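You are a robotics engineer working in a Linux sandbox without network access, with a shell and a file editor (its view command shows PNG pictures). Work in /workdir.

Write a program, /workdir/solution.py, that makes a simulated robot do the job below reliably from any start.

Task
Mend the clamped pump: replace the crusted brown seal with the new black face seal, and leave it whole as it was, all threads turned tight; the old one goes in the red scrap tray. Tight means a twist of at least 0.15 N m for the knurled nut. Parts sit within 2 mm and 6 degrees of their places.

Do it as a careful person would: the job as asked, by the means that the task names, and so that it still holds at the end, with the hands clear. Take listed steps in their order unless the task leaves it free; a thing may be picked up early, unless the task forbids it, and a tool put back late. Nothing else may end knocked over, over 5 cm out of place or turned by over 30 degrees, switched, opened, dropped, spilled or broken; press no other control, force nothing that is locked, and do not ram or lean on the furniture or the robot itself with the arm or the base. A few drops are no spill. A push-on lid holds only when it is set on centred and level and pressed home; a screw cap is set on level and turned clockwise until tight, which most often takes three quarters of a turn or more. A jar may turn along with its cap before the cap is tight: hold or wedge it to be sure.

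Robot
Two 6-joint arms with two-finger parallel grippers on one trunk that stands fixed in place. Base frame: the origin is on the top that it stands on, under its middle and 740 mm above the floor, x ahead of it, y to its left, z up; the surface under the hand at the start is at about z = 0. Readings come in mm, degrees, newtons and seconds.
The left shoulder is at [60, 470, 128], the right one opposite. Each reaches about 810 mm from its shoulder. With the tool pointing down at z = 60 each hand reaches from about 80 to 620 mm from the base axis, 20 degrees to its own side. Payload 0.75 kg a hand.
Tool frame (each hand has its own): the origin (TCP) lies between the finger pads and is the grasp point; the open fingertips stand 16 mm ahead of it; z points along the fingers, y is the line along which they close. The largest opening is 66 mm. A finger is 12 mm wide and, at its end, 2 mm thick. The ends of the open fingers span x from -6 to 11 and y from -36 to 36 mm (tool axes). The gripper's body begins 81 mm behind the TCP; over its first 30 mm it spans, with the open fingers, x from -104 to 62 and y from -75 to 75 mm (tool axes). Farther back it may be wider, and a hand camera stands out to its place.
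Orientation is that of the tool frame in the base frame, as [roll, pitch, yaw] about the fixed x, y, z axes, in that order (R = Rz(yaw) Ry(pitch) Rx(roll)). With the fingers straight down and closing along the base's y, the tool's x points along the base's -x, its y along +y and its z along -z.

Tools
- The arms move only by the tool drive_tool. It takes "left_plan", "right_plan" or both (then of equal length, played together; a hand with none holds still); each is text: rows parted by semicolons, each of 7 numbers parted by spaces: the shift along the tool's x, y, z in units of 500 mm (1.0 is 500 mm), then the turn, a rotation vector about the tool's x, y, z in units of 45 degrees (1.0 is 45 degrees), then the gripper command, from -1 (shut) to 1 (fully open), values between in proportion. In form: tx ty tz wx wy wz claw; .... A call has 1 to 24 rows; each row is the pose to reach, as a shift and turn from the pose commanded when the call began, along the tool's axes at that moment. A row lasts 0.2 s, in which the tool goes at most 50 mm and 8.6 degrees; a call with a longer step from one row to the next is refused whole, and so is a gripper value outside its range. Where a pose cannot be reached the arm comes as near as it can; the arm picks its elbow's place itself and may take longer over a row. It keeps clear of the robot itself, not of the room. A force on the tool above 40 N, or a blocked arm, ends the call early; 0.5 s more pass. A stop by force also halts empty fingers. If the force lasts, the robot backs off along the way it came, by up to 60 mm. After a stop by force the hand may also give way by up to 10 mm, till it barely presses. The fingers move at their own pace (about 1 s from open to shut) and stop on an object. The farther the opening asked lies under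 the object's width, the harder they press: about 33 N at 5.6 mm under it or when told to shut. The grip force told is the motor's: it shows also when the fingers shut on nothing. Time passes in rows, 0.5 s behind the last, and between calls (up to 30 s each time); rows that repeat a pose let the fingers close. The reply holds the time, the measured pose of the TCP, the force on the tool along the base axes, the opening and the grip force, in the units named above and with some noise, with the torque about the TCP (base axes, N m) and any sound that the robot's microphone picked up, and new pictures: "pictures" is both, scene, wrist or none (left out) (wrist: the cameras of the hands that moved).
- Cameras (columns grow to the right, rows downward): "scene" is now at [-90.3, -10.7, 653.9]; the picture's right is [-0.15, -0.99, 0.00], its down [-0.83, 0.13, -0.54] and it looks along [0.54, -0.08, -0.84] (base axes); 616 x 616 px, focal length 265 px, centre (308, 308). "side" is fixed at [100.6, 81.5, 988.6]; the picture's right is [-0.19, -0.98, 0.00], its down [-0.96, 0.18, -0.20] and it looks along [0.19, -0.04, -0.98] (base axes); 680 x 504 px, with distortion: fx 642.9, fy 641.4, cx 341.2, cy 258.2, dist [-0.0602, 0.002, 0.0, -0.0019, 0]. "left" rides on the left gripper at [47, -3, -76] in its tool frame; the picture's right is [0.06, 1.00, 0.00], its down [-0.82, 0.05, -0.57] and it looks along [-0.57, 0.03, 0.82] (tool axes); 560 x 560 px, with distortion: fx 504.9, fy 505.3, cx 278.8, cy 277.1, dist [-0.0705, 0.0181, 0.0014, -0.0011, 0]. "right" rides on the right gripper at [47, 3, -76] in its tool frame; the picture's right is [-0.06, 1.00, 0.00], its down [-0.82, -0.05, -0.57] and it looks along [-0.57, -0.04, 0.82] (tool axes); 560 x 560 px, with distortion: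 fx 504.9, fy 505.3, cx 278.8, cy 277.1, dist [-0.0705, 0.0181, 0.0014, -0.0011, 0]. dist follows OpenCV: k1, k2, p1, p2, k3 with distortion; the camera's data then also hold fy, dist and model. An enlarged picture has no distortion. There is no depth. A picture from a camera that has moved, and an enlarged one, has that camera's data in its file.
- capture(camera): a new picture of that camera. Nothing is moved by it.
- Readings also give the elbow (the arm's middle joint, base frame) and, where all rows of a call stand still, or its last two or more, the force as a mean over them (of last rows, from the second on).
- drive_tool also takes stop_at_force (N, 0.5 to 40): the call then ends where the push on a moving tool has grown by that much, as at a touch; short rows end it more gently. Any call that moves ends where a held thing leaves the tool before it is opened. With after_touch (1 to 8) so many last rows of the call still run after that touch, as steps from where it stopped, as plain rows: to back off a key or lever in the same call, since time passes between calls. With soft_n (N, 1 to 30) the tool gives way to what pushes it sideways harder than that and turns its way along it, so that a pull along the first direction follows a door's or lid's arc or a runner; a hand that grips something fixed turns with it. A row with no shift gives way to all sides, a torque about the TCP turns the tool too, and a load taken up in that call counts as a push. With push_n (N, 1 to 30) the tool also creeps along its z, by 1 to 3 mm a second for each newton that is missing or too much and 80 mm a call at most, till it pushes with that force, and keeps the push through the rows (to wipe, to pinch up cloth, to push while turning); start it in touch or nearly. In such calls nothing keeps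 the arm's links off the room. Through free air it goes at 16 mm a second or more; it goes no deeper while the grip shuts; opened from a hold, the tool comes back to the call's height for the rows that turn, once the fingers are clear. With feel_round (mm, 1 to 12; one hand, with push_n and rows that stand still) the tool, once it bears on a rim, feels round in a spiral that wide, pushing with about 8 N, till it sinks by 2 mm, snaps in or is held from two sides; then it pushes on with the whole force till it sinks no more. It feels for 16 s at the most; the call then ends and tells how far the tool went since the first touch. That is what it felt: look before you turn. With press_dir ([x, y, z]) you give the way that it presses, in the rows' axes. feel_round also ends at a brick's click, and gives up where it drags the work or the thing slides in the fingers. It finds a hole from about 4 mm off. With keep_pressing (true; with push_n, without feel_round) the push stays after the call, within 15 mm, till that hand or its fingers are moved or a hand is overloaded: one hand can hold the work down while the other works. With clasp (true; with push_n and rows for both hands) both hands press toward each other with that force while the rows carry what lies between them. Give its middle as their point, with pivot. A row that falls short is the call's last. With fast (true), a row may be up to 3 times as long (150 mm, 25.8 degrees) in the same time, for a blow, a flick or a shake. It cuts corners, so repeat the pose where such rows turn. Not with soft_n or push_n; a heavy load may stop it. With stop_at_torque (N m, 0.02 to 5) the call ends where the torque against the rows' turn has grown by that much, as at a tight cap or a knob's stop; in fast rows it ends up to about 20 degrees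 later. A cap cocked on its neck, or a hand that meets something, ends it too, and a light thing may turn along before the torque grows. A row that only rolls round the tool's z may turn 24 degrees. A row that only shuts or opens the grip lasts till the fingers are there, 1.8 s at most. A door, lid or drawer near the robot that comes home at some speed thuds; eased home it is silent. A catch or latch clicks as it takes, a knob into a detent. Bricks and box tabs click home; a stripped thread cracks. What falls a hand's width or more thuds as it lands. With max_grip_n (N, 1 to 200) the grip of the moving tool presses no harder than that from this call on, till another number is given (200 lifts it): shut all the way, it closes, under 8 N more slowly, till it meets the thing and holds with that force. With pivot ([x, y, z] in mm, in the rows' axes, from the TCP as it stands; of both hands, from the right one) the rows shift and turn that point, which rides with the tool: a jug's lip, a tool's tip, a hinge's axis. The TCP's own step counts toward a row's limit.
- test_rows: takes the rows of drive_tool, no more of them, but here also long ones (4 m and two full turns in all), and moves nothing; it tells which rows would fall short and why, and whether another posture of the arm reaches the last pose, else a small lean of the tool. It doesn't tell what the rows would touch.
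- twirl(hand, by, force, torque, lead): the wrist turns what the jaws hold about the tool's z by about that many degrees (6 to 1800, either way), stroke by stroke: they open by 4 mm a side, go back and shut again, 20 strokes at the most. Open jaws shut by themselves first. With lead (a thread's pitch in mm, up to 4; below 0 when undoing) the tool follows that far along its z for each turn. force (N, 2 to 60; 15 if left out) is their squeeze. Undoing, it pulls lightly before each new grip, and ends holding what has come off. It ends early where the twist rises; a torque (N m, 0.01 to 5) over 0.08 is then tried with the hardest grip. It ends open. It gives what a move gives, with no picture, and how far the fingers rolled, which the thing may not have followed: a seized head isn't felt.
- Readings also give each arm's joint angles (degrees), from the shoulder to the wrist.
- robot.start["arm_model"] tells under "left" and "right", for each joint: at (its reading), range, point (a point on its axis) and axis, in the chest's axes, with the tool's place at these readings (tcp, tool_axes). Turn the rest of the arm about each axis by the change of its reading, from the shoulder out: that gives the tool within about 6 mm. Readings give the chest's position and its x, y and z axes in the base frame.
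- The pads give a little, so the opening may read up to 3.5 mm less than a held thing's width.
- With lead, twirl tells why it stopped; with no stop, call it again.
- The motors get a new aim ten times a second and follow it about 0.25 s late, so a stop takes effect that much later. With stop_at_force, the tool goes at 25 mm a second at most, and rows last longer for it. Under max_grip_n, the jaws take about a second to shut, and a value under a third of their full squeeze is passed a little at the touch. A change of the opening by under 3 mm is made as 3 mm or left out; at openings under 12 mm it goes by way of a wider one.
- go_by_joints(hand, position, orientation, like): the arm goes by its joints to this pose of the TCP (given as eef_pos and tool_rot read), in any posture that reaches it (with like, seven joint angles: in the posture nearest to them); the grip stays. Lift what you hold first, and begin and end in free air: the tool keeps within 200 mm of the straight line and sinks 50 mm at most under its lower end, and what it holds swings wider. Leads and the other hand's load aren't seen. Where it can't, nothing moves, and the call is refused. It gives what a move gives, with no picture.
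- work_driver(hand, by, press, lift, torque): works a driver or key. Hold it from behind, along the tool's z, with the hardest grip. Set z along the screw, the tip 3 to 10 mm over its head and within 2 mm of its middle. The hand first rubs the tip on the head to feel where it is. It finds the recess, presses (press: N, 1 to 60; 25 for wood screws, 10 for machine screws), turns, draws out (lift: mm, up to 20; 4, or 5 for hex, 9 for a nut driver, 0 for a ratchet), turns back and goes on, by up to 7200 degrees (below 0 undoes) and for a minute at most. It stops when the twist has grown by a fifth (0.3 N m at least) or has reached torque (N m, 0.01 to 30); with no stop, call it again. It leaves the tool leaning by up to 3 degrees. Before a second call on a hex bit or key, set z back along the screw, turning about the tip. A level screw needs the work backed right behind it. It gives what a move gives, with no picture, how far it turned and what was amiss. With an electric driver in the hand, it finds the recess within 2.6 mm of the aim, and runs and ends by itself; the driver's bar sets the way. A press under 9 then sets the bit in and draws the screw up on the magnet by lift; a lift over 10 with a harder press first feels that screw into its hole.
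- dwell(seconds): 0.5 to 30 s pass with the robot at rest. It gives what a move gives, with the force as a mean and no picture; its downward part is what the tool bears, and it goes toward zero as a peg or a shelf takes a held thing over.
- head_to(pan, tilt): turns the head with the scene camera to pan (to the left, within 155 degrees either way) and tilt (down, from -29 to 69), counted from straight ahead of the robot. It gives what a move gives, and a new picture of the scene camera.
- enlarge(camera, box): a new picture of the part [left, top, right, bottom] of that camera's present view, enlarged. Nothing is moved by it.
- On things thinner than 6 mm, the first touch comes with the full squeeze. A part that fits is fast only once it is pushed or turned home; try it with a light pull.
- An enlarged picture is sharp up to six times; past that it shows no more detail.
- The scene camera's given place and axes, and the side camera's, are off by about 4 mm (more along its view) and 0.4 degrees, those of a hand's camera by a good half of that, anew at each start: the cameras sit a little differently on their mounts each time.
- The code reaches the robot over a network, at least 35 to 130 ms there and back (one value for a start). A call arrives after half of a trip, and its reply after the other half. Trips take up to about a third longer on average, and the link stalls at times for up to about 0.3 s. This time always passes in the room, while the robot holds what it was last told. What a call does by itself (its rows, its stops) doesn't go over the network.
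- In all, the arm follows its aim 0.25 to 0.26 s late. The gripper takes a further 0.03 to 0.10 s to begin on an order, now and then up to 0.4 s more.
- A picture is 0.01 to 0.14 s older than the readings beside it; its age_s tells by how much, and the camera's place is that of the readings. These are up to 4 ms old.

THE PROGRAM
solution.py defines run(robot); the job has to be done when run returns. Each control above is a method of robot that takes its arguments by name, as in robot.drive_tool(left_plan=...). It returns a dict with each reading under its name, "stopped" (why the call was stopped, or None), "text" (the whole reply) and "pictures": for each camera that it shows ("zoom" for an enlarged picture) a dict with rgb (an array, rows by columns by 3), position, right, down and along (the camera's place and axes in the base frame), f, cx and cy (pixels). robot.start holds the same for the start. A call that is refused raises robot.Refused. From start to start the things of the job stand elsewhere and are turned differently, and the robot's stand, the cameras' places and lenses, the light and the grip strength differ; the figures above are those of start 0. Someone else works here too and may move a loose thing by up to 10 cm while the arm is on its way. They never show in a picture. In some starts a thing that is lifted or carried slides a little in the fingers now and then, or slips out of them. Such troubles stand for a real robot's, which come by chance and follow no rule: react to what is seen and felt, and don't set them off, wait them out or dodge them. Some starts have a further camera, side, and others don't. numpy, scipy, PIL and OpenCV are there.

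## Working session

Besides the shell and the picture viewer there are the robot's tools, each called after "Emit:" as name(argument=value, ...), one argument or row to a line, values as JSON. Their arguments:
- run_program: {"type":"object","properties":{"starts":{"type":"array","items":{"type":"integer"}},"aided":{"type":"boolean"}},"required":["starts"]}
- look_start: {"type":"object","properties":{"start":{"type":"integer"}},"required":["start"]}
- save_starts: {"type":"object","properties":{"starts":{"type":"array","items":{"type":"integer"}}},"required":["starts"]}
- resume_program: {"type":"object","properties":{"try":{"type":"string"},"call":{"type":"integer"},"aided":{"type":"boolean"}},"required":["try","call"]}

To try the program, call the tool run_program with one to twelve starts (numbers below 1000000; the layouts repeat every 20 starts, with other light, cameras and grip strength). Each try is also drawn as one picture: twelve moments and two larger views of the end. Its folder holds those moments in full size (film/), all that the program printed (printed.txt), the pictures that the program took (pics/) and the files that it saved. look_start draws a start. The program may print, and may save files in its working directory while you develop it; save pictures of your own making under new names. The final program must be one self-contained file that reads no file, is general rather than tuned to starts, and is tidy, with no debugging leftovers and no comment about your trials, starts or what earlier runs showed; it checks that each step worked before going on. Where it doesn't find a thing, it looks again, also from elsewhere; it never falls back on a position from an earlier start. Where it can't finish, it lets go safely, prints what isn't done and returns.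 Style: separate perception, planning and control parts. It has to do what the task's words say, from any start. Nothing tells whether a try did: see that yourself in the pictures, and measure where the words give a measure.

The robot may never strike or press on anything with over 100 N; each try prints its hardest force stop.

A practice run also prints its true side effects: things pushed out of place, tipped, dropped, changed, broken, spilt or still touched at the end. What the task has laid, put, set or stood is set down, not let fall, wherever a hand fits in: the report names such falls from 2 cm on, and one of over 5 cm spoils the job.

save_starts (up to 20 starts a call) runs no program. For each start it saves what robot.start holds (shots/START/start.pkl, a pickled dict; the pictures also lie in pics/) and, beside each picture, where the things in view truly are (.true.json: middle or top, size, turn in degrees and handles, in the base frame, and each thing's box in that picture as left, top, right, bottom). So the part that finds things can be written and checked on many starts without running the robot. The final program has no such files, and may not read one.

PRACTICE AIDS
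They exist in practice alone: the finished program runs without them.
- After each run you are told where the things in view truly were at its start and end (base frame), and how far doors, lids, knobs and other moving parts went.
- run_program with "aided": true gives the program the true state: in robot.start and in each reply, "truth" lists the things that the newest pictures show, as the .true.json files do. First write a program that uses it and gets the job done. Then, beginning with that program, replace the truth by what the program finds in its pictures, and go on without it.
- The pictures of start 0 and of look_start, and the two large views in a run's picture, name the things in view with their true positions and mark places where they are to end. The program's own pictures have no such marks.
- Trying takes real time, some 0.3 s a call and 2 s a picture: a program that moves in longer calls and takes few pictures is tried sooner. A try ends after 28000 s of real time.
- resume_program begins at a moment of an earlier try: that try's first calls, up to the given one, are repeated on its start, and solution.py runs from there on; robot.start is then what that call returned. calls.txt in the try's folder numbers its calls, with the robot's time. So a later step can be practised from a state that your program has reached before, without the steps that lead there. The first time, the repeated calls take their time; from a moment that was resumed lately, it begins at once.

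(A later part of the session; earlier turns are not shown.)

```bash
cd /workdir; ls; wc -l src/*; cat build.sh; cat src/a_geometry.py src/b_shapes.py src/c_parts.py
```

```text
__pycache__
an1.py
an2.py
an3.py
an4.py
ba0.py
ba1.pkl
ba1.py
ba2.pkl
ba2.py
ba3.pkl
ba3.py
ba4.py
ba4f.pkl
ba5.py
ba6.py
ba7.py
build.sh
dev.py
devlog.py
devtail.py
e0.py
e1.py
e2.py
e3.py
e3m.py
exp.sh
kin0.py
lg.py
lib0.py
mont.py
pics
poses0.pkl
runs
shots
solution.py
src
src_old
start0
t1.py
t2.py
t3.py
v
      0 src/__pycache__
     86 src/a_geometry.py
    123 src/b_shapes.py
    168 src/c_parts.py
    184 src/d_fitting.py
    144 src/e_scene.py
    277 src/f_planning.py
    216 src/g_arm.py
    126 src/h_watch.py
    247 src/i_skills.py
    107 src/j_job.py
   1678 total
#!/bin/bash
# build.sh [dev]
cd /workdir; cat src/[a-j]_*.py | grep -v '^from [a-j]_[a-z]* import \*$' > solution.py
[ "$1" = dev ] && cat devtail.py >> solution.py
python3 -m py_compile solution.py && wc -l solution.py
import itertools
import math
from dataclasses import dataclass, field
from functools import cached_property, lru_cache, partial

import cv2
import numpy as np
from scipy.spatial import ConvexHull
from scipy.spatial.transform import Rotation

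# ======================================================================
# Geometry (millimetres and degrees; a pose is a 4 x 4 matrix)
# ======================================================================

X, Y, Z = np.eye(3)
DOWN = np.diag([-1.0, 1.0, -1.0])  # tool axes with the fingers straight down


def unit(v):
    v = np.asarray(v, float)
    return v / np.maximum(np.linalg.norm(v, axis=-1, keepdims=True), 1e-12)


def turn(vector):
    """Rotation matrix of a rotation vector."""
    return Rotation.from_rotvec(np.radians(vector)).as_matrix()


def turn_vector(matrix):
    return np.degrees(Rotation.from_matrix(matrix[:3, :3]).as_rotvec())


def pose(position=(0, 0, 0), axes=np.eye(3)):
    out = np.eye(4)
    out[:3, :3], out[:3, 3] = axes, position
    return out


def upright(x, y, z=0.0, yaw=0.0):
    return pose((x, y, z), turn(yaw * Z))


def inverse(frame):
    return pose(-frame[:3, :3].T @ frame[:3, 3], frame[:3, :3].T)


def apply(frame, points):
    return np.asarray(points, float) @ frame[:3, :3].T + frame[:3, 3]


def shifted(frame, shift):
    return pose(frame[:3, 3] + shift, frame[:3, :3])


def difference(goal, frame):
    """Shift and turn, along the outer axes, that take frame to goal."""
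    return np.r_[goal[:3, 3] - frame[:3, 3], turn_vector(goal[:3, :3] @ frame[:3, :3].T)]


def nudged(frame, step):
    """The frame after a shift and a turn about its origin, both along the outer axes."""
    return pose(frame[:3, 3] + step[:3], turn(step[3:]) @ frame[:3, :3])


def yaw_of(frame):
    return math.degrees(math.atan2(frame[1, 0], frame[0, 0]))


def levelled(frame, height=0.0):
    return upright(frame[0, 3], frame[1, 3], height, yaw_of(frame))


def tilt_of(frame):
    return math.degrees(math.acos(np.clip(frame[2, 2], -1, 1)))


def wrap(angle, period=360.0):
    return (angle + period / 2) % period - period / 2


def across(axis):
    """Two unit vectors square to the axis and to each other."""
    first = unit(np.cross(axis, X if abs(axis[0]) < 0.9 else Y))
    return first, np.cross(axis, first)


from a_geometry import *
# ======================================================================
# Perception: shapes
# ======================================================================

class Shape:
    """A rigid thing: the edges that show in a picture, and convex solids that hide edges."""

    def __init__(self, spacing=1.5):
        self.spacing = spacing
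        self.points, self.tangents = np.zeros((0, 3)), np.zeros((0, 3))
        self.cones, self.cylinders, self.hulls, self.lumps = [], [], [], []

    def _add(self, points, tangents):
        self.points = np.vstack([self.points, points])
        self.tangents = np.vstack([self.tangents, np.broadcast_to(tangents, points.shape)])

    def _stations(self, length):
        count = max(2, round(length / self.spacing))
        return (np.arange(count)[:, None] + 0.5) / count

    def line(self, *corners):
        for a, b in zip(corners, corners[1:]):
            a, b = np.array(a, float), np.array(b, float)
            self._add(a + self._stations(np.linalg.norm(b - a)) * (b - a), unit(b - a))

    def circle(self, centre, radius, axis=Z, arc=(0, 360)):
        """A circle, or an arc of it; about z, its angles count from y."""
        u, v = across(axis)
        first, sweep = math.radians(arc[0]), math.radians(arc[1] - arc[0])
        angle = first + sweep * self._stations(sweep * max(radius, 2 * self.spacing))
        self._add(centre + radius * (np.cos(angle) * u + np.sin(angle) * v), np.cos(angle) * v - np.sin(angle) * u)

    def cylinder(self, foot, radius, span, axis=Z, rims=(True, True), outline=True):
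        foot = np.array(foot, float) + span[0] * axis
        length = span[1] - span[0]
        self.cylinders.append((foot, axis, radius, length))
        angles, (u, v) = np.radians(np.arange(0, 360, 15))[:, None], across(axis)
        ring = foot + radius * (np.cos(angles) * u + np.sin(angles) * v)
        self.lumps.append(np.vstack([ring, ring + length * axis]))
        if outline:
            self.cones.append((foot, axis, radius, length))
        for shown, height in zip(rims, (0, length)):
            if shown:
                self.circle(foot + height * axis, radius, axis)

    def hull(self, corners):
        self.hulls.append(np.unique(ConvexHull(corners).equations.round(6), axis=0))
        self.lumps.append(np.array(corners, float))

    def prism(self, outline, span, rims=(True, True)):
        """An upright prism on a convex outline."""
        levels = [[(x, y, z) for x, y in outline] for z in span]
        self.hull(levels[0] + levels[1])
        for shown, level in zip(rims, levels):
            if shown:
                self.line(*level, level[0])

    def box(self, xs, ys, zs, rims=(False, False)):
        self.prism([(xs[0], ys[0]), (xs[1], ys[0]), (xs[1], ys[1]), (xs[0], ys[1])], zs, rims)

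    def edges(self, eye):
        """Points and tangents of all edges, outlines of round parts as seen from the eye."""
        points, tangents = [self.points], [self.tangents]
        for foot, axis, radius, length in self.cones:
            away = eye - foot - ((eye - foot) @ axis) * axis
            share = radius / max(np.linalg.norm(away), 1e-6)
            if share < 0.9:
                near, beside = unit(away), np.cross(axis, unit(away))
                for sign in (1, -1):
                    rim = foot + radius * (share * near + sign * math.sqrt(1 - share ** 2) * beside)
                    points.append(rim + self._stations(length) * length * axis)
                    tangents.append(np.broadcast_to(axis, points[-1].shape))
        return np.vstack(points), np.vstack(tangents)

    def hides(self, eye, points, grow=-0.15):
        """Which of the points lie behind a solid, itself grown by a margin, as seen from the eye."""
        rays = points - eye
        hidden = np.zeros(len(points), bool)

        def slab(room, closing):
            closing = np.where(abs(closing) < 1e-9, 1e-9, closing)
            meet = room / closing
            return np.where(closing < 0, meet, 0).max(1), np.where(closing > 0, meet, 1).min(1)

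        for planes in self.hulls:
            enter, leave = slab(grow - planes[:, :3] @ eye - planes[:, 3], rays @ planes[:, :3].T)
            hidden |= np.maximum(enter, 0) < np.minimum(leave, 1)
        for foot, axis, radius, length in self.cylinders:
            height, climb = (eye - foot) @ axis, rays @ axis
            enter, leave = slab(np.array([length + grow - height, height + grow]), np.c_[climb, -climb])
            start, flat = eye - foot - height * axis, rays - climb[:, None] * axis
            a, b = np.maximum((flat ** 2).sum(1), 1e-9), flat @ start
            square = b * b - a * (start @ start - (radius + grow) ** 2)
            root = np.sqrt(np.maximum(square, 0))
            enter, leave = np.maximum(enter, (-b - root) / a), np.minimum(leave, (-b + root) / a)
            hidden |= (square > 0) & (np.maximum(enter, 0) < np.minimum(leave, 1))
        return hidden

    @cached_property
    def skin(self):
        """Points all over the solids' surfaces."""
        step, clouds = 1.5 * self.spacing, []
        for corners in self.lumps:
            for a, b, c in corners[ConvexHull(corners).simplices]:
                shares = np.linspace(0, 1, 2 + int(np.linalg.norm([b - a, c - a, c - b], axis=1).max() / step))
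                u, v = (grid[np.add.outer(shares, shares) < 1.001, None] for grid in np.meshgrid(shares, shares))
                clouds.append(a + u * (b - a) + v * (c - a))
        cloud = np.vstack(clouds)
        return cloud[np.unique(np.rint(cloud / step), axis=0, return_index=True)[1]]

    def joined(self, other, frame=np.eye(4)):
        """This shape with another one fixed to it."""
        out, axes = Shape(self.spacing), frame[:3, :3]
        out._add(self.points, self.tangents)
        out._add(apply(frame, other.points), other.tangents @ axes.T)
        out.cones = self.cones + [(apply(frame, f), axes @ a, r, h) for f, a, r, h in other.cones]
        out.cylinders = self.cylinders + [(apply(frame, f), axes @ a, r, h) for f, a, r, h in other.cylinders]
        out.hulls = self.hulls + [planes @ inverse(frame) for planes in other.hulls]
        out.lumps = self.lumps + [apply(frame, corners) for corners in other.lumps]
        return out


from b_shapes import *
# ======================================================================
# Perception: the things of the job, each upright with its origin under its middle
# ======================================================================

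STUD_SPAN = 46.0    # from the shaft to either stud
FLANGE_TOP = 74.0
TRAY_FLOOR = 4.0
FINGER_TIP = 16.2   # ahead of the TCP


def pump_shape():
    shape = Shape(2.0)
    shape.box((-49.9, 54.5), (-74.8, 74.8), (0, 5.3), rims=(True, True))
    for x in (-39, 44):
        for y in (-64, 64):
            shape.circle((x, y, 7.3), 3.9)
    quarter = [(29, 14.1), (8.1, 54.9)]
    half = quarter + [(-x, y) for x, y in reversed(quarter)]
    shape.prism(half + [(x, -y) for x, y in reversed(half)], (66.2, 73.5))
    shape.box((-27, 30), (-33, 33), (20, 54))
    shape.box((-15, 15), (-42, 42), (5, 55))
    shape.box((28, 51), (-20, 20), (20, 58))
    for side in (-1, 1):
        shape.box((28, 55.7), sorted((side * 20, side * 21.9)), (18, 62.3), rims=(False, True))
        shape.cylinder((0, side * STUD_SPAN, 0), 2.4, (FLANGE_TOP, 121), rims=(False, False))
    return shape


def bore_shape():
    """What the housing covers: the gasket and the shaft."""
    shape = Shape(1.5)
    shape.circle((0, 0, 76.2), 23.45)
    shape.circle((0, 0, 75.0), 20.7)
    shape.cylinder((0, 0, 0), 4, (FLANGE_TOP, 86.3), rims=(False, True))
    shape.cylinder((0, 0, 0), 3, (87, 99))
    shape.circle((0, 0, 100), 2.1)
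    return shape


def seal_shape():
    shape = Shape(1.0)
    shape.cylinder((0, 0, 0), 11, (0.7, 6.8), outline=False)
    shape.cylinder((0, 0, 0), 8.28, (9.1, 11.6), outline=False)
    shape.circle((0, 0, 11.6), 4.2)
    return shape


def impeller_shape():
    shape = Shape(1.0)
    shape.cylinder((0, 0, 0), 19.1, (0, 1.8), rims=(False, True), outline=False)
    shape.cylinder((0, 0, 0), 6, (1.8, 20), rims=(False, True), outline=False)
    for angle in range(30, 360, 60):
        vane = upright(0, 0, 0, angle)
        shape.hull(apply(vane, [(x, y, z) for x in (6, 18.5) for y in (-1.05, 1.05) for z in (1.8, 11.7)]))
        for y in (-1.05, 1.05):
            shape.line(*apply(vane, [(7, y, 11.7), (18.5, y, 11.7)]))
    return shape


def housing_shape():
    shape = Shape(2.0)
    shape.cylinder((0, 0, 0), 27.95, (0, 37.4))
    shape.circle((0, 0, 39.1), 27)
    shape.cylinder((0, 0, 0), 14.05, (37.4, 58), rims=(False, False))
    shape.cylinder((0, 0, 0), 15, (58, 58.9), rims=(False, True), outline=False)
    shape.cylinder((0, 0, 0), 13.2, (58.9, 62), rims=(False, True), outline=False)
    shape.circle((0, 0, 62), 10.9)
    shape.cylinder((0, 0, 18.9), 9.5, (27, 50), axis=-X, rims=(False, False))
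    shape.cylinder((0, 0, 18.9), 10.25, (50.5, 54), axis=-X, rims=(True, False), outline=False)
    for side in (-1, 1):
        shape.box((-7.8, 7.8), sorted((side * 27, side * STUD_SPAN)), (30.5, 38))
        shape.cylinder((0, side * STUD_SPAN, 0), 9, (30.5, 38), rims=(False, False), outline=False)
        shape.circle((0, side * STUD_SPAN, 38.2), 2.9)
        for z in (30.5, 38):
            shape.circle((0, side * STUD_SPAN, z), 9, arc=(-25 - 90 * side, 205 - 90 * side))
            for x in (-7.8, 7.8):
                shape.line((x, side * 28, z), (x, side * 41, z))
    return shape


def nut_shape():
    shape = Shape(1.0)
    shape.cylinder((0, 0, 0), 10.82, (3.8, 12))
    shape.circle((0, 0, 12), 2.83)
    return shape


def tray_shape():
    shape = Shape(2.0)
    shape.box((-52, 52), (-42, 42), (0, TRAY_FLOOR))
    for side in (-1, 1):
        shape.box((-52, 52), sorted((side * 42, side * 45)), (0, 28))
        shape.box(sorted((side * 52, side * 55)), (-42, 42), (0, 28))
        shape.line((-45, side * 45, 28), (45, side * 45, 28))
        shape.line((side * 55, -35, 28), (side * 55, 35, 28))
    return shape


def stand_shape():
    """The robot's mast and the feet of its arms, in the base frame."""
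    shape = Shape(3.0)
    shape.cylinder((0, 0, 0), 52, (0, 12))
    shape.cylinder((0, 0, 0), 42, (0, 62))
    shape.hull([(x + dx, dy, z) for x, z in ((0, 40), (-195, 430)) for dx in (-28, 28) for dy in (-28, 28)])
    for y in (-470, 470):
        shape.cylinder((60, y, 0), 115, (0, 50))
        shape.cylinder((60, y, 0), 75, (0, 190))
    return shape


def finger_shape(opening, spacing=1.0):
    """Both fingers in the tool's frame."""
    shape = Shape(spacing)
    for side in (-1, 1):
        def at(x, y, z):
            return x, side * (opening / 2 + y), z
        shape.line(at(8.1, 0, FINGER_TIP), at(-1.7, -0.1, FINGER_TIP), at(-22.5, 5.7, -40))
        shape.line(at(8.1, 1.9, FINGER_TIP), at(15.4, 17.6, -20))
        shape.hull([at(x, y, FINGER_TIP) for x in (-1.7, 8.1) for y in (0, 1.9)]
                   + [at(x, y, -60) for x in (-29.9, 23.5) for y in (7.8, 35)])
    return shape


@lru_cache
def hand_skin(opening):
    """Points on the fingers and round the gripper's body, with some room to spare."""
    body = Shape(5.0)
    body.box((-108, 68), (-80, 80), (-125, -72))
    return np.vstack([finger_shape(opening, 2.0).skin, body.skin])


@dataclass(eq=False)
class Kind:
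    """What is known of a sort of part."""
    shape: Shape
    band: tuple      # between these heights the fingers hold it
    width: float     # the gripper's reading when they do
    opening: float   # the opening with which they come and go
    gates: tuple     # heights over its seat just above where it meets the shaft or the studs
    warmth: tuple    # the range of its colour, from bluish (below 0) to golden
    period: float = 0.0  # the turn after which it looks the same; 0 if it is round
    push: float = 0.0    # the force that it is sent home with
    snaps: bool = False

    @cached_property
    def height(self):
        return self.shape.skin[:, 2].max()


PUMP, BORE, TRAY, STAND = pump_shape(), bore_shape(), tray_shape(), stand_shape()
NUT = Kind(nut_shape(), (4, 12), 20.3, 31, (13,), (0.55, 4))
HOUSING = Kind(housing_shape(), (42, 58), 26.9, 42, (36, 21), (-0.4, 0.3), period=360, push=10)
IMPELLER = Kind(impeller_shape(), (13.3, 20), 11.7, 24, (17,), (-0.25, 0.3), period=60, push=34, snaps=True)
OLD_SEAL = Kind(seal_shape(), (2.3, 7), 20.7, 32, (29,), (0.15, 1.1))
NEW_SEAL = Kind(seal_shape(), (2.3, 7), 20.5, 32, (29,), (-2, 0.12), push=14)


@dataclass(eq=False)
class Part:
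    name: str
    kind: Kind
    seat: np.ndarray             # its place on the pump, in the pump's frame
    frame: np.ndarray = None     # where it was last seen
    mounted: bool = True         # on its shaft or stud
    lost: bool = False

wc: src/__pycache__: Is a directory
```

```bash
cd /workdir; cat src/d_fitting.py src/e_scene.py
```

```text
from c_parts import *
# ======================================================================
# Perception: pictures, and fitting shapes to their edges
# ======================================================================

class View:
    """A picture with its lens, its camera's pose (eye), and the things known to block its sight (screens)."""

    def __init__(self, picture):
        self.rgb = np.asarray(picture["rgb"])
        axes = np.column_stack([picture["right"], picture["down"], picture["along"]])
        self.reported = pose(picture["position"], Rotation.from_matrix(axes).as_matrix())
        self.eye, self.screens = self.reported, []
        self.focal = np.array([picture["f"], picture.get("fy", picture["f"])], float)
        self.centre = np.array([picture["cx"], picture["cy"]], float) - 0.5
        self.distortion = np.array(picture.get("dist", np.zeros(5)), float)
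        self.size = np.array(self.rgb.shape[1::-1])
        self.tone = cv2.GaussianBlur(np.sqrt(self.rgb.astype(np.float32) * 255), (0, 0), 0.8)
        self._ridges = {}

    def project(self, points):
        """Pixels of points given in the camera's frame."""
        x, y = np.clip(points[..., :2] / np.maximum(points[..., 2:], 1e-3), -2, 2).T
        k1, k2, p1, p2, k3 = self.distortion
        r2 = x * x + y * y
        radial = 1 + r2 * (k1 + r2 * (k2 + r2 * k3))
        bent = [x * radial + 2 * p1 * x * y + p2 * (r2 + 2 * x * x),
                y * radial + p1 * (r2 + 2 * y * y) + 2 * p2 * x * y]
        return np.array(bent).T * self.focal + self.centre

    def rays(self, pixels):
        """Directions, in the camera's frame, in which pixels look."""
        lens = np.array([[self.focal[0], 0, self.centre[0]], [0, self.focal[1], self.centre[1]], [0, 0, 1]])
        flat = cv2.undistortPoints(np.asarray(pixels, float).reshape(-1, 1, 2), lens, self.distortion)[:, 0]
        return unit(np.c_[flat, np.ones(len(flat))])

    def shows(self, pixels, border=3):
        return ((pixels > border) & (pixels < self.size - 1 - border)).all(-1)

    def sample(self, image, pixels):
        pixels = pixels.astype(np.float32)
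        return cv2.remap(image, pixels[..., 0], pixels[..., 1], cv2.INTER_LINEAR, borderMode=cv2.BORDER_REPLICATE)

    def crossings(self, pixels, normals, reach):
        """Colour edges on short lines across the expected ones: their offsets and strengths (0 to 1)."""
        steps = np.arange(-reach - 2, reach + 3.0)
        lines = pixels[:, None] + steps[:, None] * normals[:, None]
        along = normals[:, None, ::-1] * (1, -1)
        profile = sum(self.sample(self.tone, lines + k * along) for k in (-2, -1, 0, 1, 2)) / 5
        slope = np.linalg.norm(profile[:, 2:] - profile[:, :-2], axis=2) / 2
        before, here, after = slope[:, :-2], slope[:, 1:-1], slope[:, 2:]
        floor = 1.0 + np.percentile(slope, 30)
        strength = np.where((here > before) & (here >= after), np.clip(here / floor - 1, 0, None), 0)
        offset = steps[2:-2] + np.clip(0.5 * (before - after) / np.minimum(before - 2 * here + after, -1e-6), -0.5, 0.5)
        best = np.argsort(-strength, axis=1)[:, :5]
        strength = np.take_along_axis(strength, best, 1)
        return np.take_along_axis(offset, best, 1), strength / (strength + 1.5)

    def ridges(self, shrink):
        """Edge strength in eight directions, on a shrunk picture."""
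        if shrink not in self._ridges:
            small = cv2.resize(self.tone, None, fx=1 / shrink, fy=1 / shrink, interpolation=cv2.INTER_AREA)
            gx, gy = (cv2.Sobel(small, cv2.CV_32F, dx, 1 - dx) / 8 for dx in (1, 0))
            whole = np.sqrt((gx ** 2 + gy ** 2).sum(2)) + 1e-6
            maps = []
            for angle in np.arange(8) * np.pi / 8:
                part = np.linalg.norm(gx * math.cos(angle) + gy * math.sin(angle), axis=2)
                ridge = cv2.GaussianBlur((part / whole) ** 6 * whole ** 2 / (whole ** 2 + 25), (0, 0), 0.8)
                maps.append(ridge - 0.7 * cv2.GaussianBlur(ridge, (0, 0), 5))
            self._ridges[shrink] = np.array(maps)
        return self._ridges[shrink]


@dataclass
class Fit:
    frame: np.ndarray      # the shape's pose in the camera's frame
    share: float = 0.0     # the share of its visible edge points that lie on an edge of the picture
    count: int = 0         # how many do
    information: np.ndarray = field(default_factory=lambda: np.zeros((6, 6)))  # along the shape's axes


def screened(points, screens):
    """Which points lie behind a screen: a shape and its pose. All is in the camera's frame."""
    hidden = np.zeros(len(points), bool)
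    for shape, frame in screens:
        back = inverse(frame)
        hidden |= shape.hides(back[:3, 3], apply(back, points), 0.7)
    return hidden


def visible_edges(view, shape, frame, screens):
    """The shape's edge points in view: in its own frame, as pixels, and their normals in the picture."""
    eye = inverse(frame)[:3, 3]
    points, tangents = shape.edges(eye)
    seen = apply(frame, points)
    pixels = view.project(seen)
    run = view.project(seen + 0.1 * tangents @ frame[:3, :3].T) - pixels
    keep = view.shows(pixels) & (seen[:, 2] > 10)
    keep &= np.linalg.norm(run, axis=1) > 0.025 * view.focal[0] / np.maximum(seen[:, 2], 10)
    keep[keep] = ~shape.hides(eye, points[keep])
    keep[keep] = ~screened(seen[keep], screens)
    return points[keep], pixels[keep], unit(run[keep])[:, ::-1] * (1, -1)


def edge_jacobian(view, frame, points, normals):
    """How each edge point moves across its edge with a shift and turn along the shape's own axes."""
    seen = apply(frame, points)
    gain = normals * view.focal / seen[:, 2:]
    pull = np.c_[gain, -(gain * seen[:, :2]).sum(1) / seen[:, 2]] @ frame[:3, :3]
    return np.c_[pull, np.radians(np.cross(points, pull))]


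def refine(view, shape, frame, slack, screens=(), reaches=(8, 4, 3), prior=None):
    """Pull a shape onto the nearby edges. slack: how far off the prior may be, along its six axes."""
    prior = frame if prior is None else prior
    stiffness = np.diag(1 / np.asarray(slack, float) ** 2)
    fit = Fit(frame)
    for reach in reaches:
        points, pixels, normals = visible_edges(view, shape, frame, screens)
        if len(points) < 8:
            return Fit(frame)
        offsets, strengths = view.crossings(pixels, normals, reach)
        for width in np.geomspace(reach * 0.6, max(reach * 0.25, 0.7), 5):
            moved = ((view.project(apply(frame, points)) - pixels) * normals).sum(1)
            gaps = offsets - moved[:, None]
            votes = strengths * np.exp(-0.5 * (gaps / width) ** 2)
            votes /= votes.sum(1, keepdims=True) + 0.25
            weight = 0.25 / width ** 2
            jacobian = edge_jacobian(view, frame, points, normals)
            information = weight * jacobian.T @ (votes.sum(1)[:, None] * jacobian) + stiffness
            drift = difference(inverse(frame) @ prior, np.eye(4))
            step = np.linalg.solve(information, weight * jacobian.T @ (votes * gaps).sum(1) + stiffness @ drift)
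            frame = frame @ nudged(np.eye(4), step)
        hits = ((abs(gaps) < 1.3) & (strengths > 0.2)).any(1)
        fit = Fit(frame, hits.mean(), int(hits.sum()), information - stiffness)
    return fit


def search(view, shape, guesses, radius, screens=(), shrink=3, keep=3):
    """Slide each guess over the picture by up to radius pixels; the poses that match best."""
    span = math.ceil(radius / shrink)
    maps = np.pad(view.ridges(shrink), ((0, 0), (span, span + 1), (span, span + 1)))
    found = []
    for guess in guesses:
        points, pixels, normals = visible_edges(view, shape, guess, screens)
        if len(points) < 8:
            continue
        pick = slice(None, None, math.ceil(len(points) / 400))
        cells = np.rint((pixels[pick] + 0.5) / shrink - 0.5).astype(int)
        ways = np.rint(np.arctan2(normals[pick, 1], normals[pick, 0]) / (np.pi / 8)).astype(int) % 8
        score = sum(maps[w, v:v + 2 * span + 1, u:u + 2 * span + 1] for w, (u, v) in zip(ways, cells)) / len(cells)
        middle = pixels.mean(0)
        for _ in range(2):
            row, column = np.unravel_index(score.argmax(), score.shape)
            old, new = view.rays([middle, middle + shrink * (np.array([column, row]) - span)])
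            swing = pose(axes=turn(np.degrees(np.cross(old, new))))
            found.append((score[row, column], guess, swing @ guess, apply(guess, points).mean(0), swing))
            score[max(row - 2, 0):row + 3, max(column - 2, 0):column + 3] = -1
    found.sort(key=lambda entry: -entry[0])
    return [shifted(guess, apply(swing, centre) - centre) for _, guess, _, centre, swing in found[:keep]]


def match(view, shape, guesses, radius, slack, others=()):
    """The best fit within radius (mm) of any guess. Guesses and other things' poses are in the base frame."""
    back = inverse(view.eye)
    guesses = [back @ guess for guess in guesses]
    screens = view.screens + [(other, back @ frame) for other, frame in others]
    pixels = radius * view.focal[0] / max(apply(guesses[0], shape.points.mean(0))[2], 30)
    starts = search(view, shape, guesses, pixels, screens, max(2, math.ceil(pixels / 35)), 3 + len(guesses) // 8)
    fits = [refine(view, shape, start, slack, screens) for start in starts]
    return max(fits, key=lambda fit: fit.count * fit.share, default=Fit(guesses[0]))


def looks_like(view, kind, fit, share=0.6):
    """Whether a fit has the edges and the colour of this kind of part."""
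    points = apply(fit.frame, kind.shape.skin[::5])
    pixels = view.project(points)
    pixels = pixels[view.shows(pixels) & ~screened(points, view.screens)]
    if fit.share < share or fit.count < 25 or len(pixels) < 10:
        return False
    red, _, blue = np.log(view.sample(view.rgb, pixels[None])[0] + 8.0).T
    return kind.warmth[0] < np.median(red - blue) < kind.warmth[1]


from d_fitting import *
# ======================================================================
# Perception: the table and what is on it
# ======================================================================

CELL = 2.0
GRID = np.stack(np.meshgrid(np.arange(-100, 700, CELL), np.arange(-620, 620, CELL), [0.0], indexing="ij"), -1)[:, :, 0]


def cells_of(points):
    """Row and column of the grid's cell under each point."""
    return tuple(np.clip((points[..., i] - GRID[0, 0, i]) / CELL + 0.5, 0, GRID.shape[i] - 1).astype(int)
                 for i in (0, 1))


def widened(image, margin):
    size = 2 * round(margin / CELL) + 1
    return cv2.dilate(image.astype(np.float32), cv2.getStructuringElement(cv2.MORPH_ELLIPSE, (size, size)))


def grounded(frame, shape, eye, floor=0.0):
    """The pose slid along the line of sight till the shape rests at this height."""
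    ray = frame[:3, 3] - eye[:3, 3]
    return shifted(frame, ray * (floor - apply(frame, shape.skin)[:, 2].min()) / ray[2])


class Overview:
    """What pictures from one place show, laid out on the table's grid."""

    def __init__(self, views):
        self.origin = views[0].eye[:3, 3]
        self.colours, self.seen = np.zeros(GRID.shape, np.float32), np.zeros(GRID.shape[:2], bool)
        for view in views:
            points = apply(inverse(view.eye), GRID)
            pixels = view.project(points)
            inside = view.shows(pixels) & (points[..., 2] > 20)
            inside[inside] = ~screened(points[inside], view.screens)
            smooth = cv2.GaussianBlur(view.rgb.astype(np.float32), (0, 0), 1)
            self.colours[inside] = view.sample(smooth, pixels)[inside]
            self.seen |= inside
        tones = np.log(self.colours + 8)
        light = tones.mean(2)
        tint = tones - light[..., None]
        usual = self.seen & (tint[..., 0] < np.percentile(tint[self.seen, 0], 40))
        self.bare = self.seen & (np.linalg.norm(tint - np.median(tint[usual], 0), axis=2) < 0.11)
        self.bare &= light > np.median(light[usual]) - 0.8

    def covered(self, points, margin):
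        """The cells that a thing with this skin hides."""
        mask = np.zeros(self.seen.shape, bool)
        points = points[points[:, 2] < self.origin[2] - 20]
        drop = self.origin[2] / (self.origin[2] - points[:, 2:])
        mask[cells_of(self.origin + (points - self.origin) * drop)] = True
        return widened(mask, margin) > 0

    def shows(self, points):
        """Whether there is something about where a thing with this skin should be."""
        return (self.covered(points, 10) & ~self.bare).sum() > 0.55 * self.covered(points, 1).sum()

    def tinted(self, hue, spread):
        hues, saturation, _ = np.moveaxis(cv2.cvtColor(self.colours, cv2.COLOR_RGB2HSV), 2, 0)
        return (abs(wrap(hues - hue)) < spread) & (saturation > 0.45) & ~self.bare

    def patches(self, mask, height, least):
        """The points of each patch of at least this area, were they at this height; the largest first."""
        _, labels, stats, _ = cv2.connectedComponentsWithStats(mask.astype(np.uint8))
        areas = stats[1:, cv2.CC_STAT_AREA] * CELL ** 2
        return [self.origin + (GRID[labels == 1 + i] - self.origin) * (1 - height / self.origin[2])
                for i in np.argsort(-areas) if areas[i] >= least]

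    def pump_guesses(self):
        """Where pairs of brass nuts are as far apart as the pump's, the nearest first."""
        nuts = [patch.mean(0) for patch in self.patches(self.tinted(42, 16), 121, 200)]
        pairs = [(a, b) for a in nuts for b in nuts if a[1] > b[1] and abs(math.dist(a, b) - 2 * STUD_SPAN) < 8]
        return [upright(*(a + b)[:2] / 2, 0, math.degrees(math.atan2(b[0] - a[0], a[1] - b[1])))
                for a, b in sorted(pairs, key=lambda pair: pair[0][0] + pair[1][0])]

    def tray_guesses(self):
        guesses = []
        for patch in self.patches(self.tinted(2, 16), 20, 4000):
            (x, y), (length, width), yaw = cv2.minAreaRect(patch[:, :2].astype(np.float32))
            guesses.append(upright(x, y, 0, yaw + 90 * (width > length)))
        return guesses


class Scene:
    """Where everything is believed to be."""

    def __init__(self):
        self.pump = self.tray = None
        self.nuts = [Part(f"{name} nut", NUT, upright(0, y, 112)) for name, y in
                     (("left", STUD_SPAN), ("right", -STUD_SPAN))]
        self.housing = Part("housing", HOUSING, upright(0, 0, FLANGE_TOP))
        self.impeller = Part("impeller", IMPELLER, upright(0, 0, 86))
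        self.old_seal = Part("old seal", OLD_SEAL, upright(0, 0, FLANGE_TOP))
        self.new_seal = Part("new seal", NEW_SEAL, upright(0, 0, FLANGE_TOP), mounted=False, lost=True)
        self.parts = [*self.nuts, self.housing, self.impeller, self.old_seal, self.new_seal]
        self.clutter = np.zeros(GRID.shape[:2])     # the heights of all that isn't of the job
        self.free = np.zeros(GRID.shape[:2], bool)  # where the table shows

    def place_pump(self, frame):
        self.pump = frame
        for part in self.parts:
            part.frame = frame @ part.seat

    def pump_shape(self):
        return PUMP.joined(HOUSING.shape, self.housing.seat) if self.housing.mounted else PUMP.joined(BORE)

    def in_tray(self, frame):
        return (abs((inverse(self.tray) @ frame)[:2, 3]) < (52, 42)).all()

    def floor(self, frame):
        """The height of what a loose thing at this pose lies on."""
        on_plate = (abs((inverse(self.pump) @ frame)[:2, 3]) < (52, 75)).all()
        return TRAY_FLOOR if self.in_tray(frame) else 5.3 if on_plate else 0.0

    def known(self, without=()):
        """Shape and pose of each part whose place is known."""
        return [(part.kind.shape, part.frame) for part in self.parts if not part.lost and part not in without]

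    def skins(self, without=()):
        things = [(STAND, np.eye(4)), (PUMP, self.pump), (BORE, self.pump), (TRAY, self.tray), *self.known(without)]
        return np.vstack([apply(frame, shape.skin) for shape, frame in things if frame is not None])

    def strangers(self, overview):
        """The cells that show neither the table nor a known thing."""
        return overview.seen & ~overview.bare & ~overview.covered(self.skins(), 7)

    def note_clutter(self, overview):
        """Take each unknown thing to rise steeply from its near edge on."""
        mask = cv2.morphologyEx(self.strangers(overview).astype(np.uint8), cv2.MORPH_OPEN, np.ones((4, 4)))
        run = np.cumsum(mask, 0, dtype=int)
        run -= np.maximum.accumulate(np.where(mask, 0, run), 0)
        heights = np.minimum(mask * 10 + 2 * CELL * run, 270)
        self.clutter = np.maximum(heights, 0.8 * cv2.dilate(heights.astype(np.float32), np.ones((1, 21))) - 40)
        self.free = overview.bare

    def relief(self, margin, without=()):
        """The height of the highest thing within the margin of each cell."""
        heights, points = self.clutter.copy(), self.skins(without)
        np.maximum.at(heights, cells_of(points), points[:, 2])
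        return widened(heights, margin)
```

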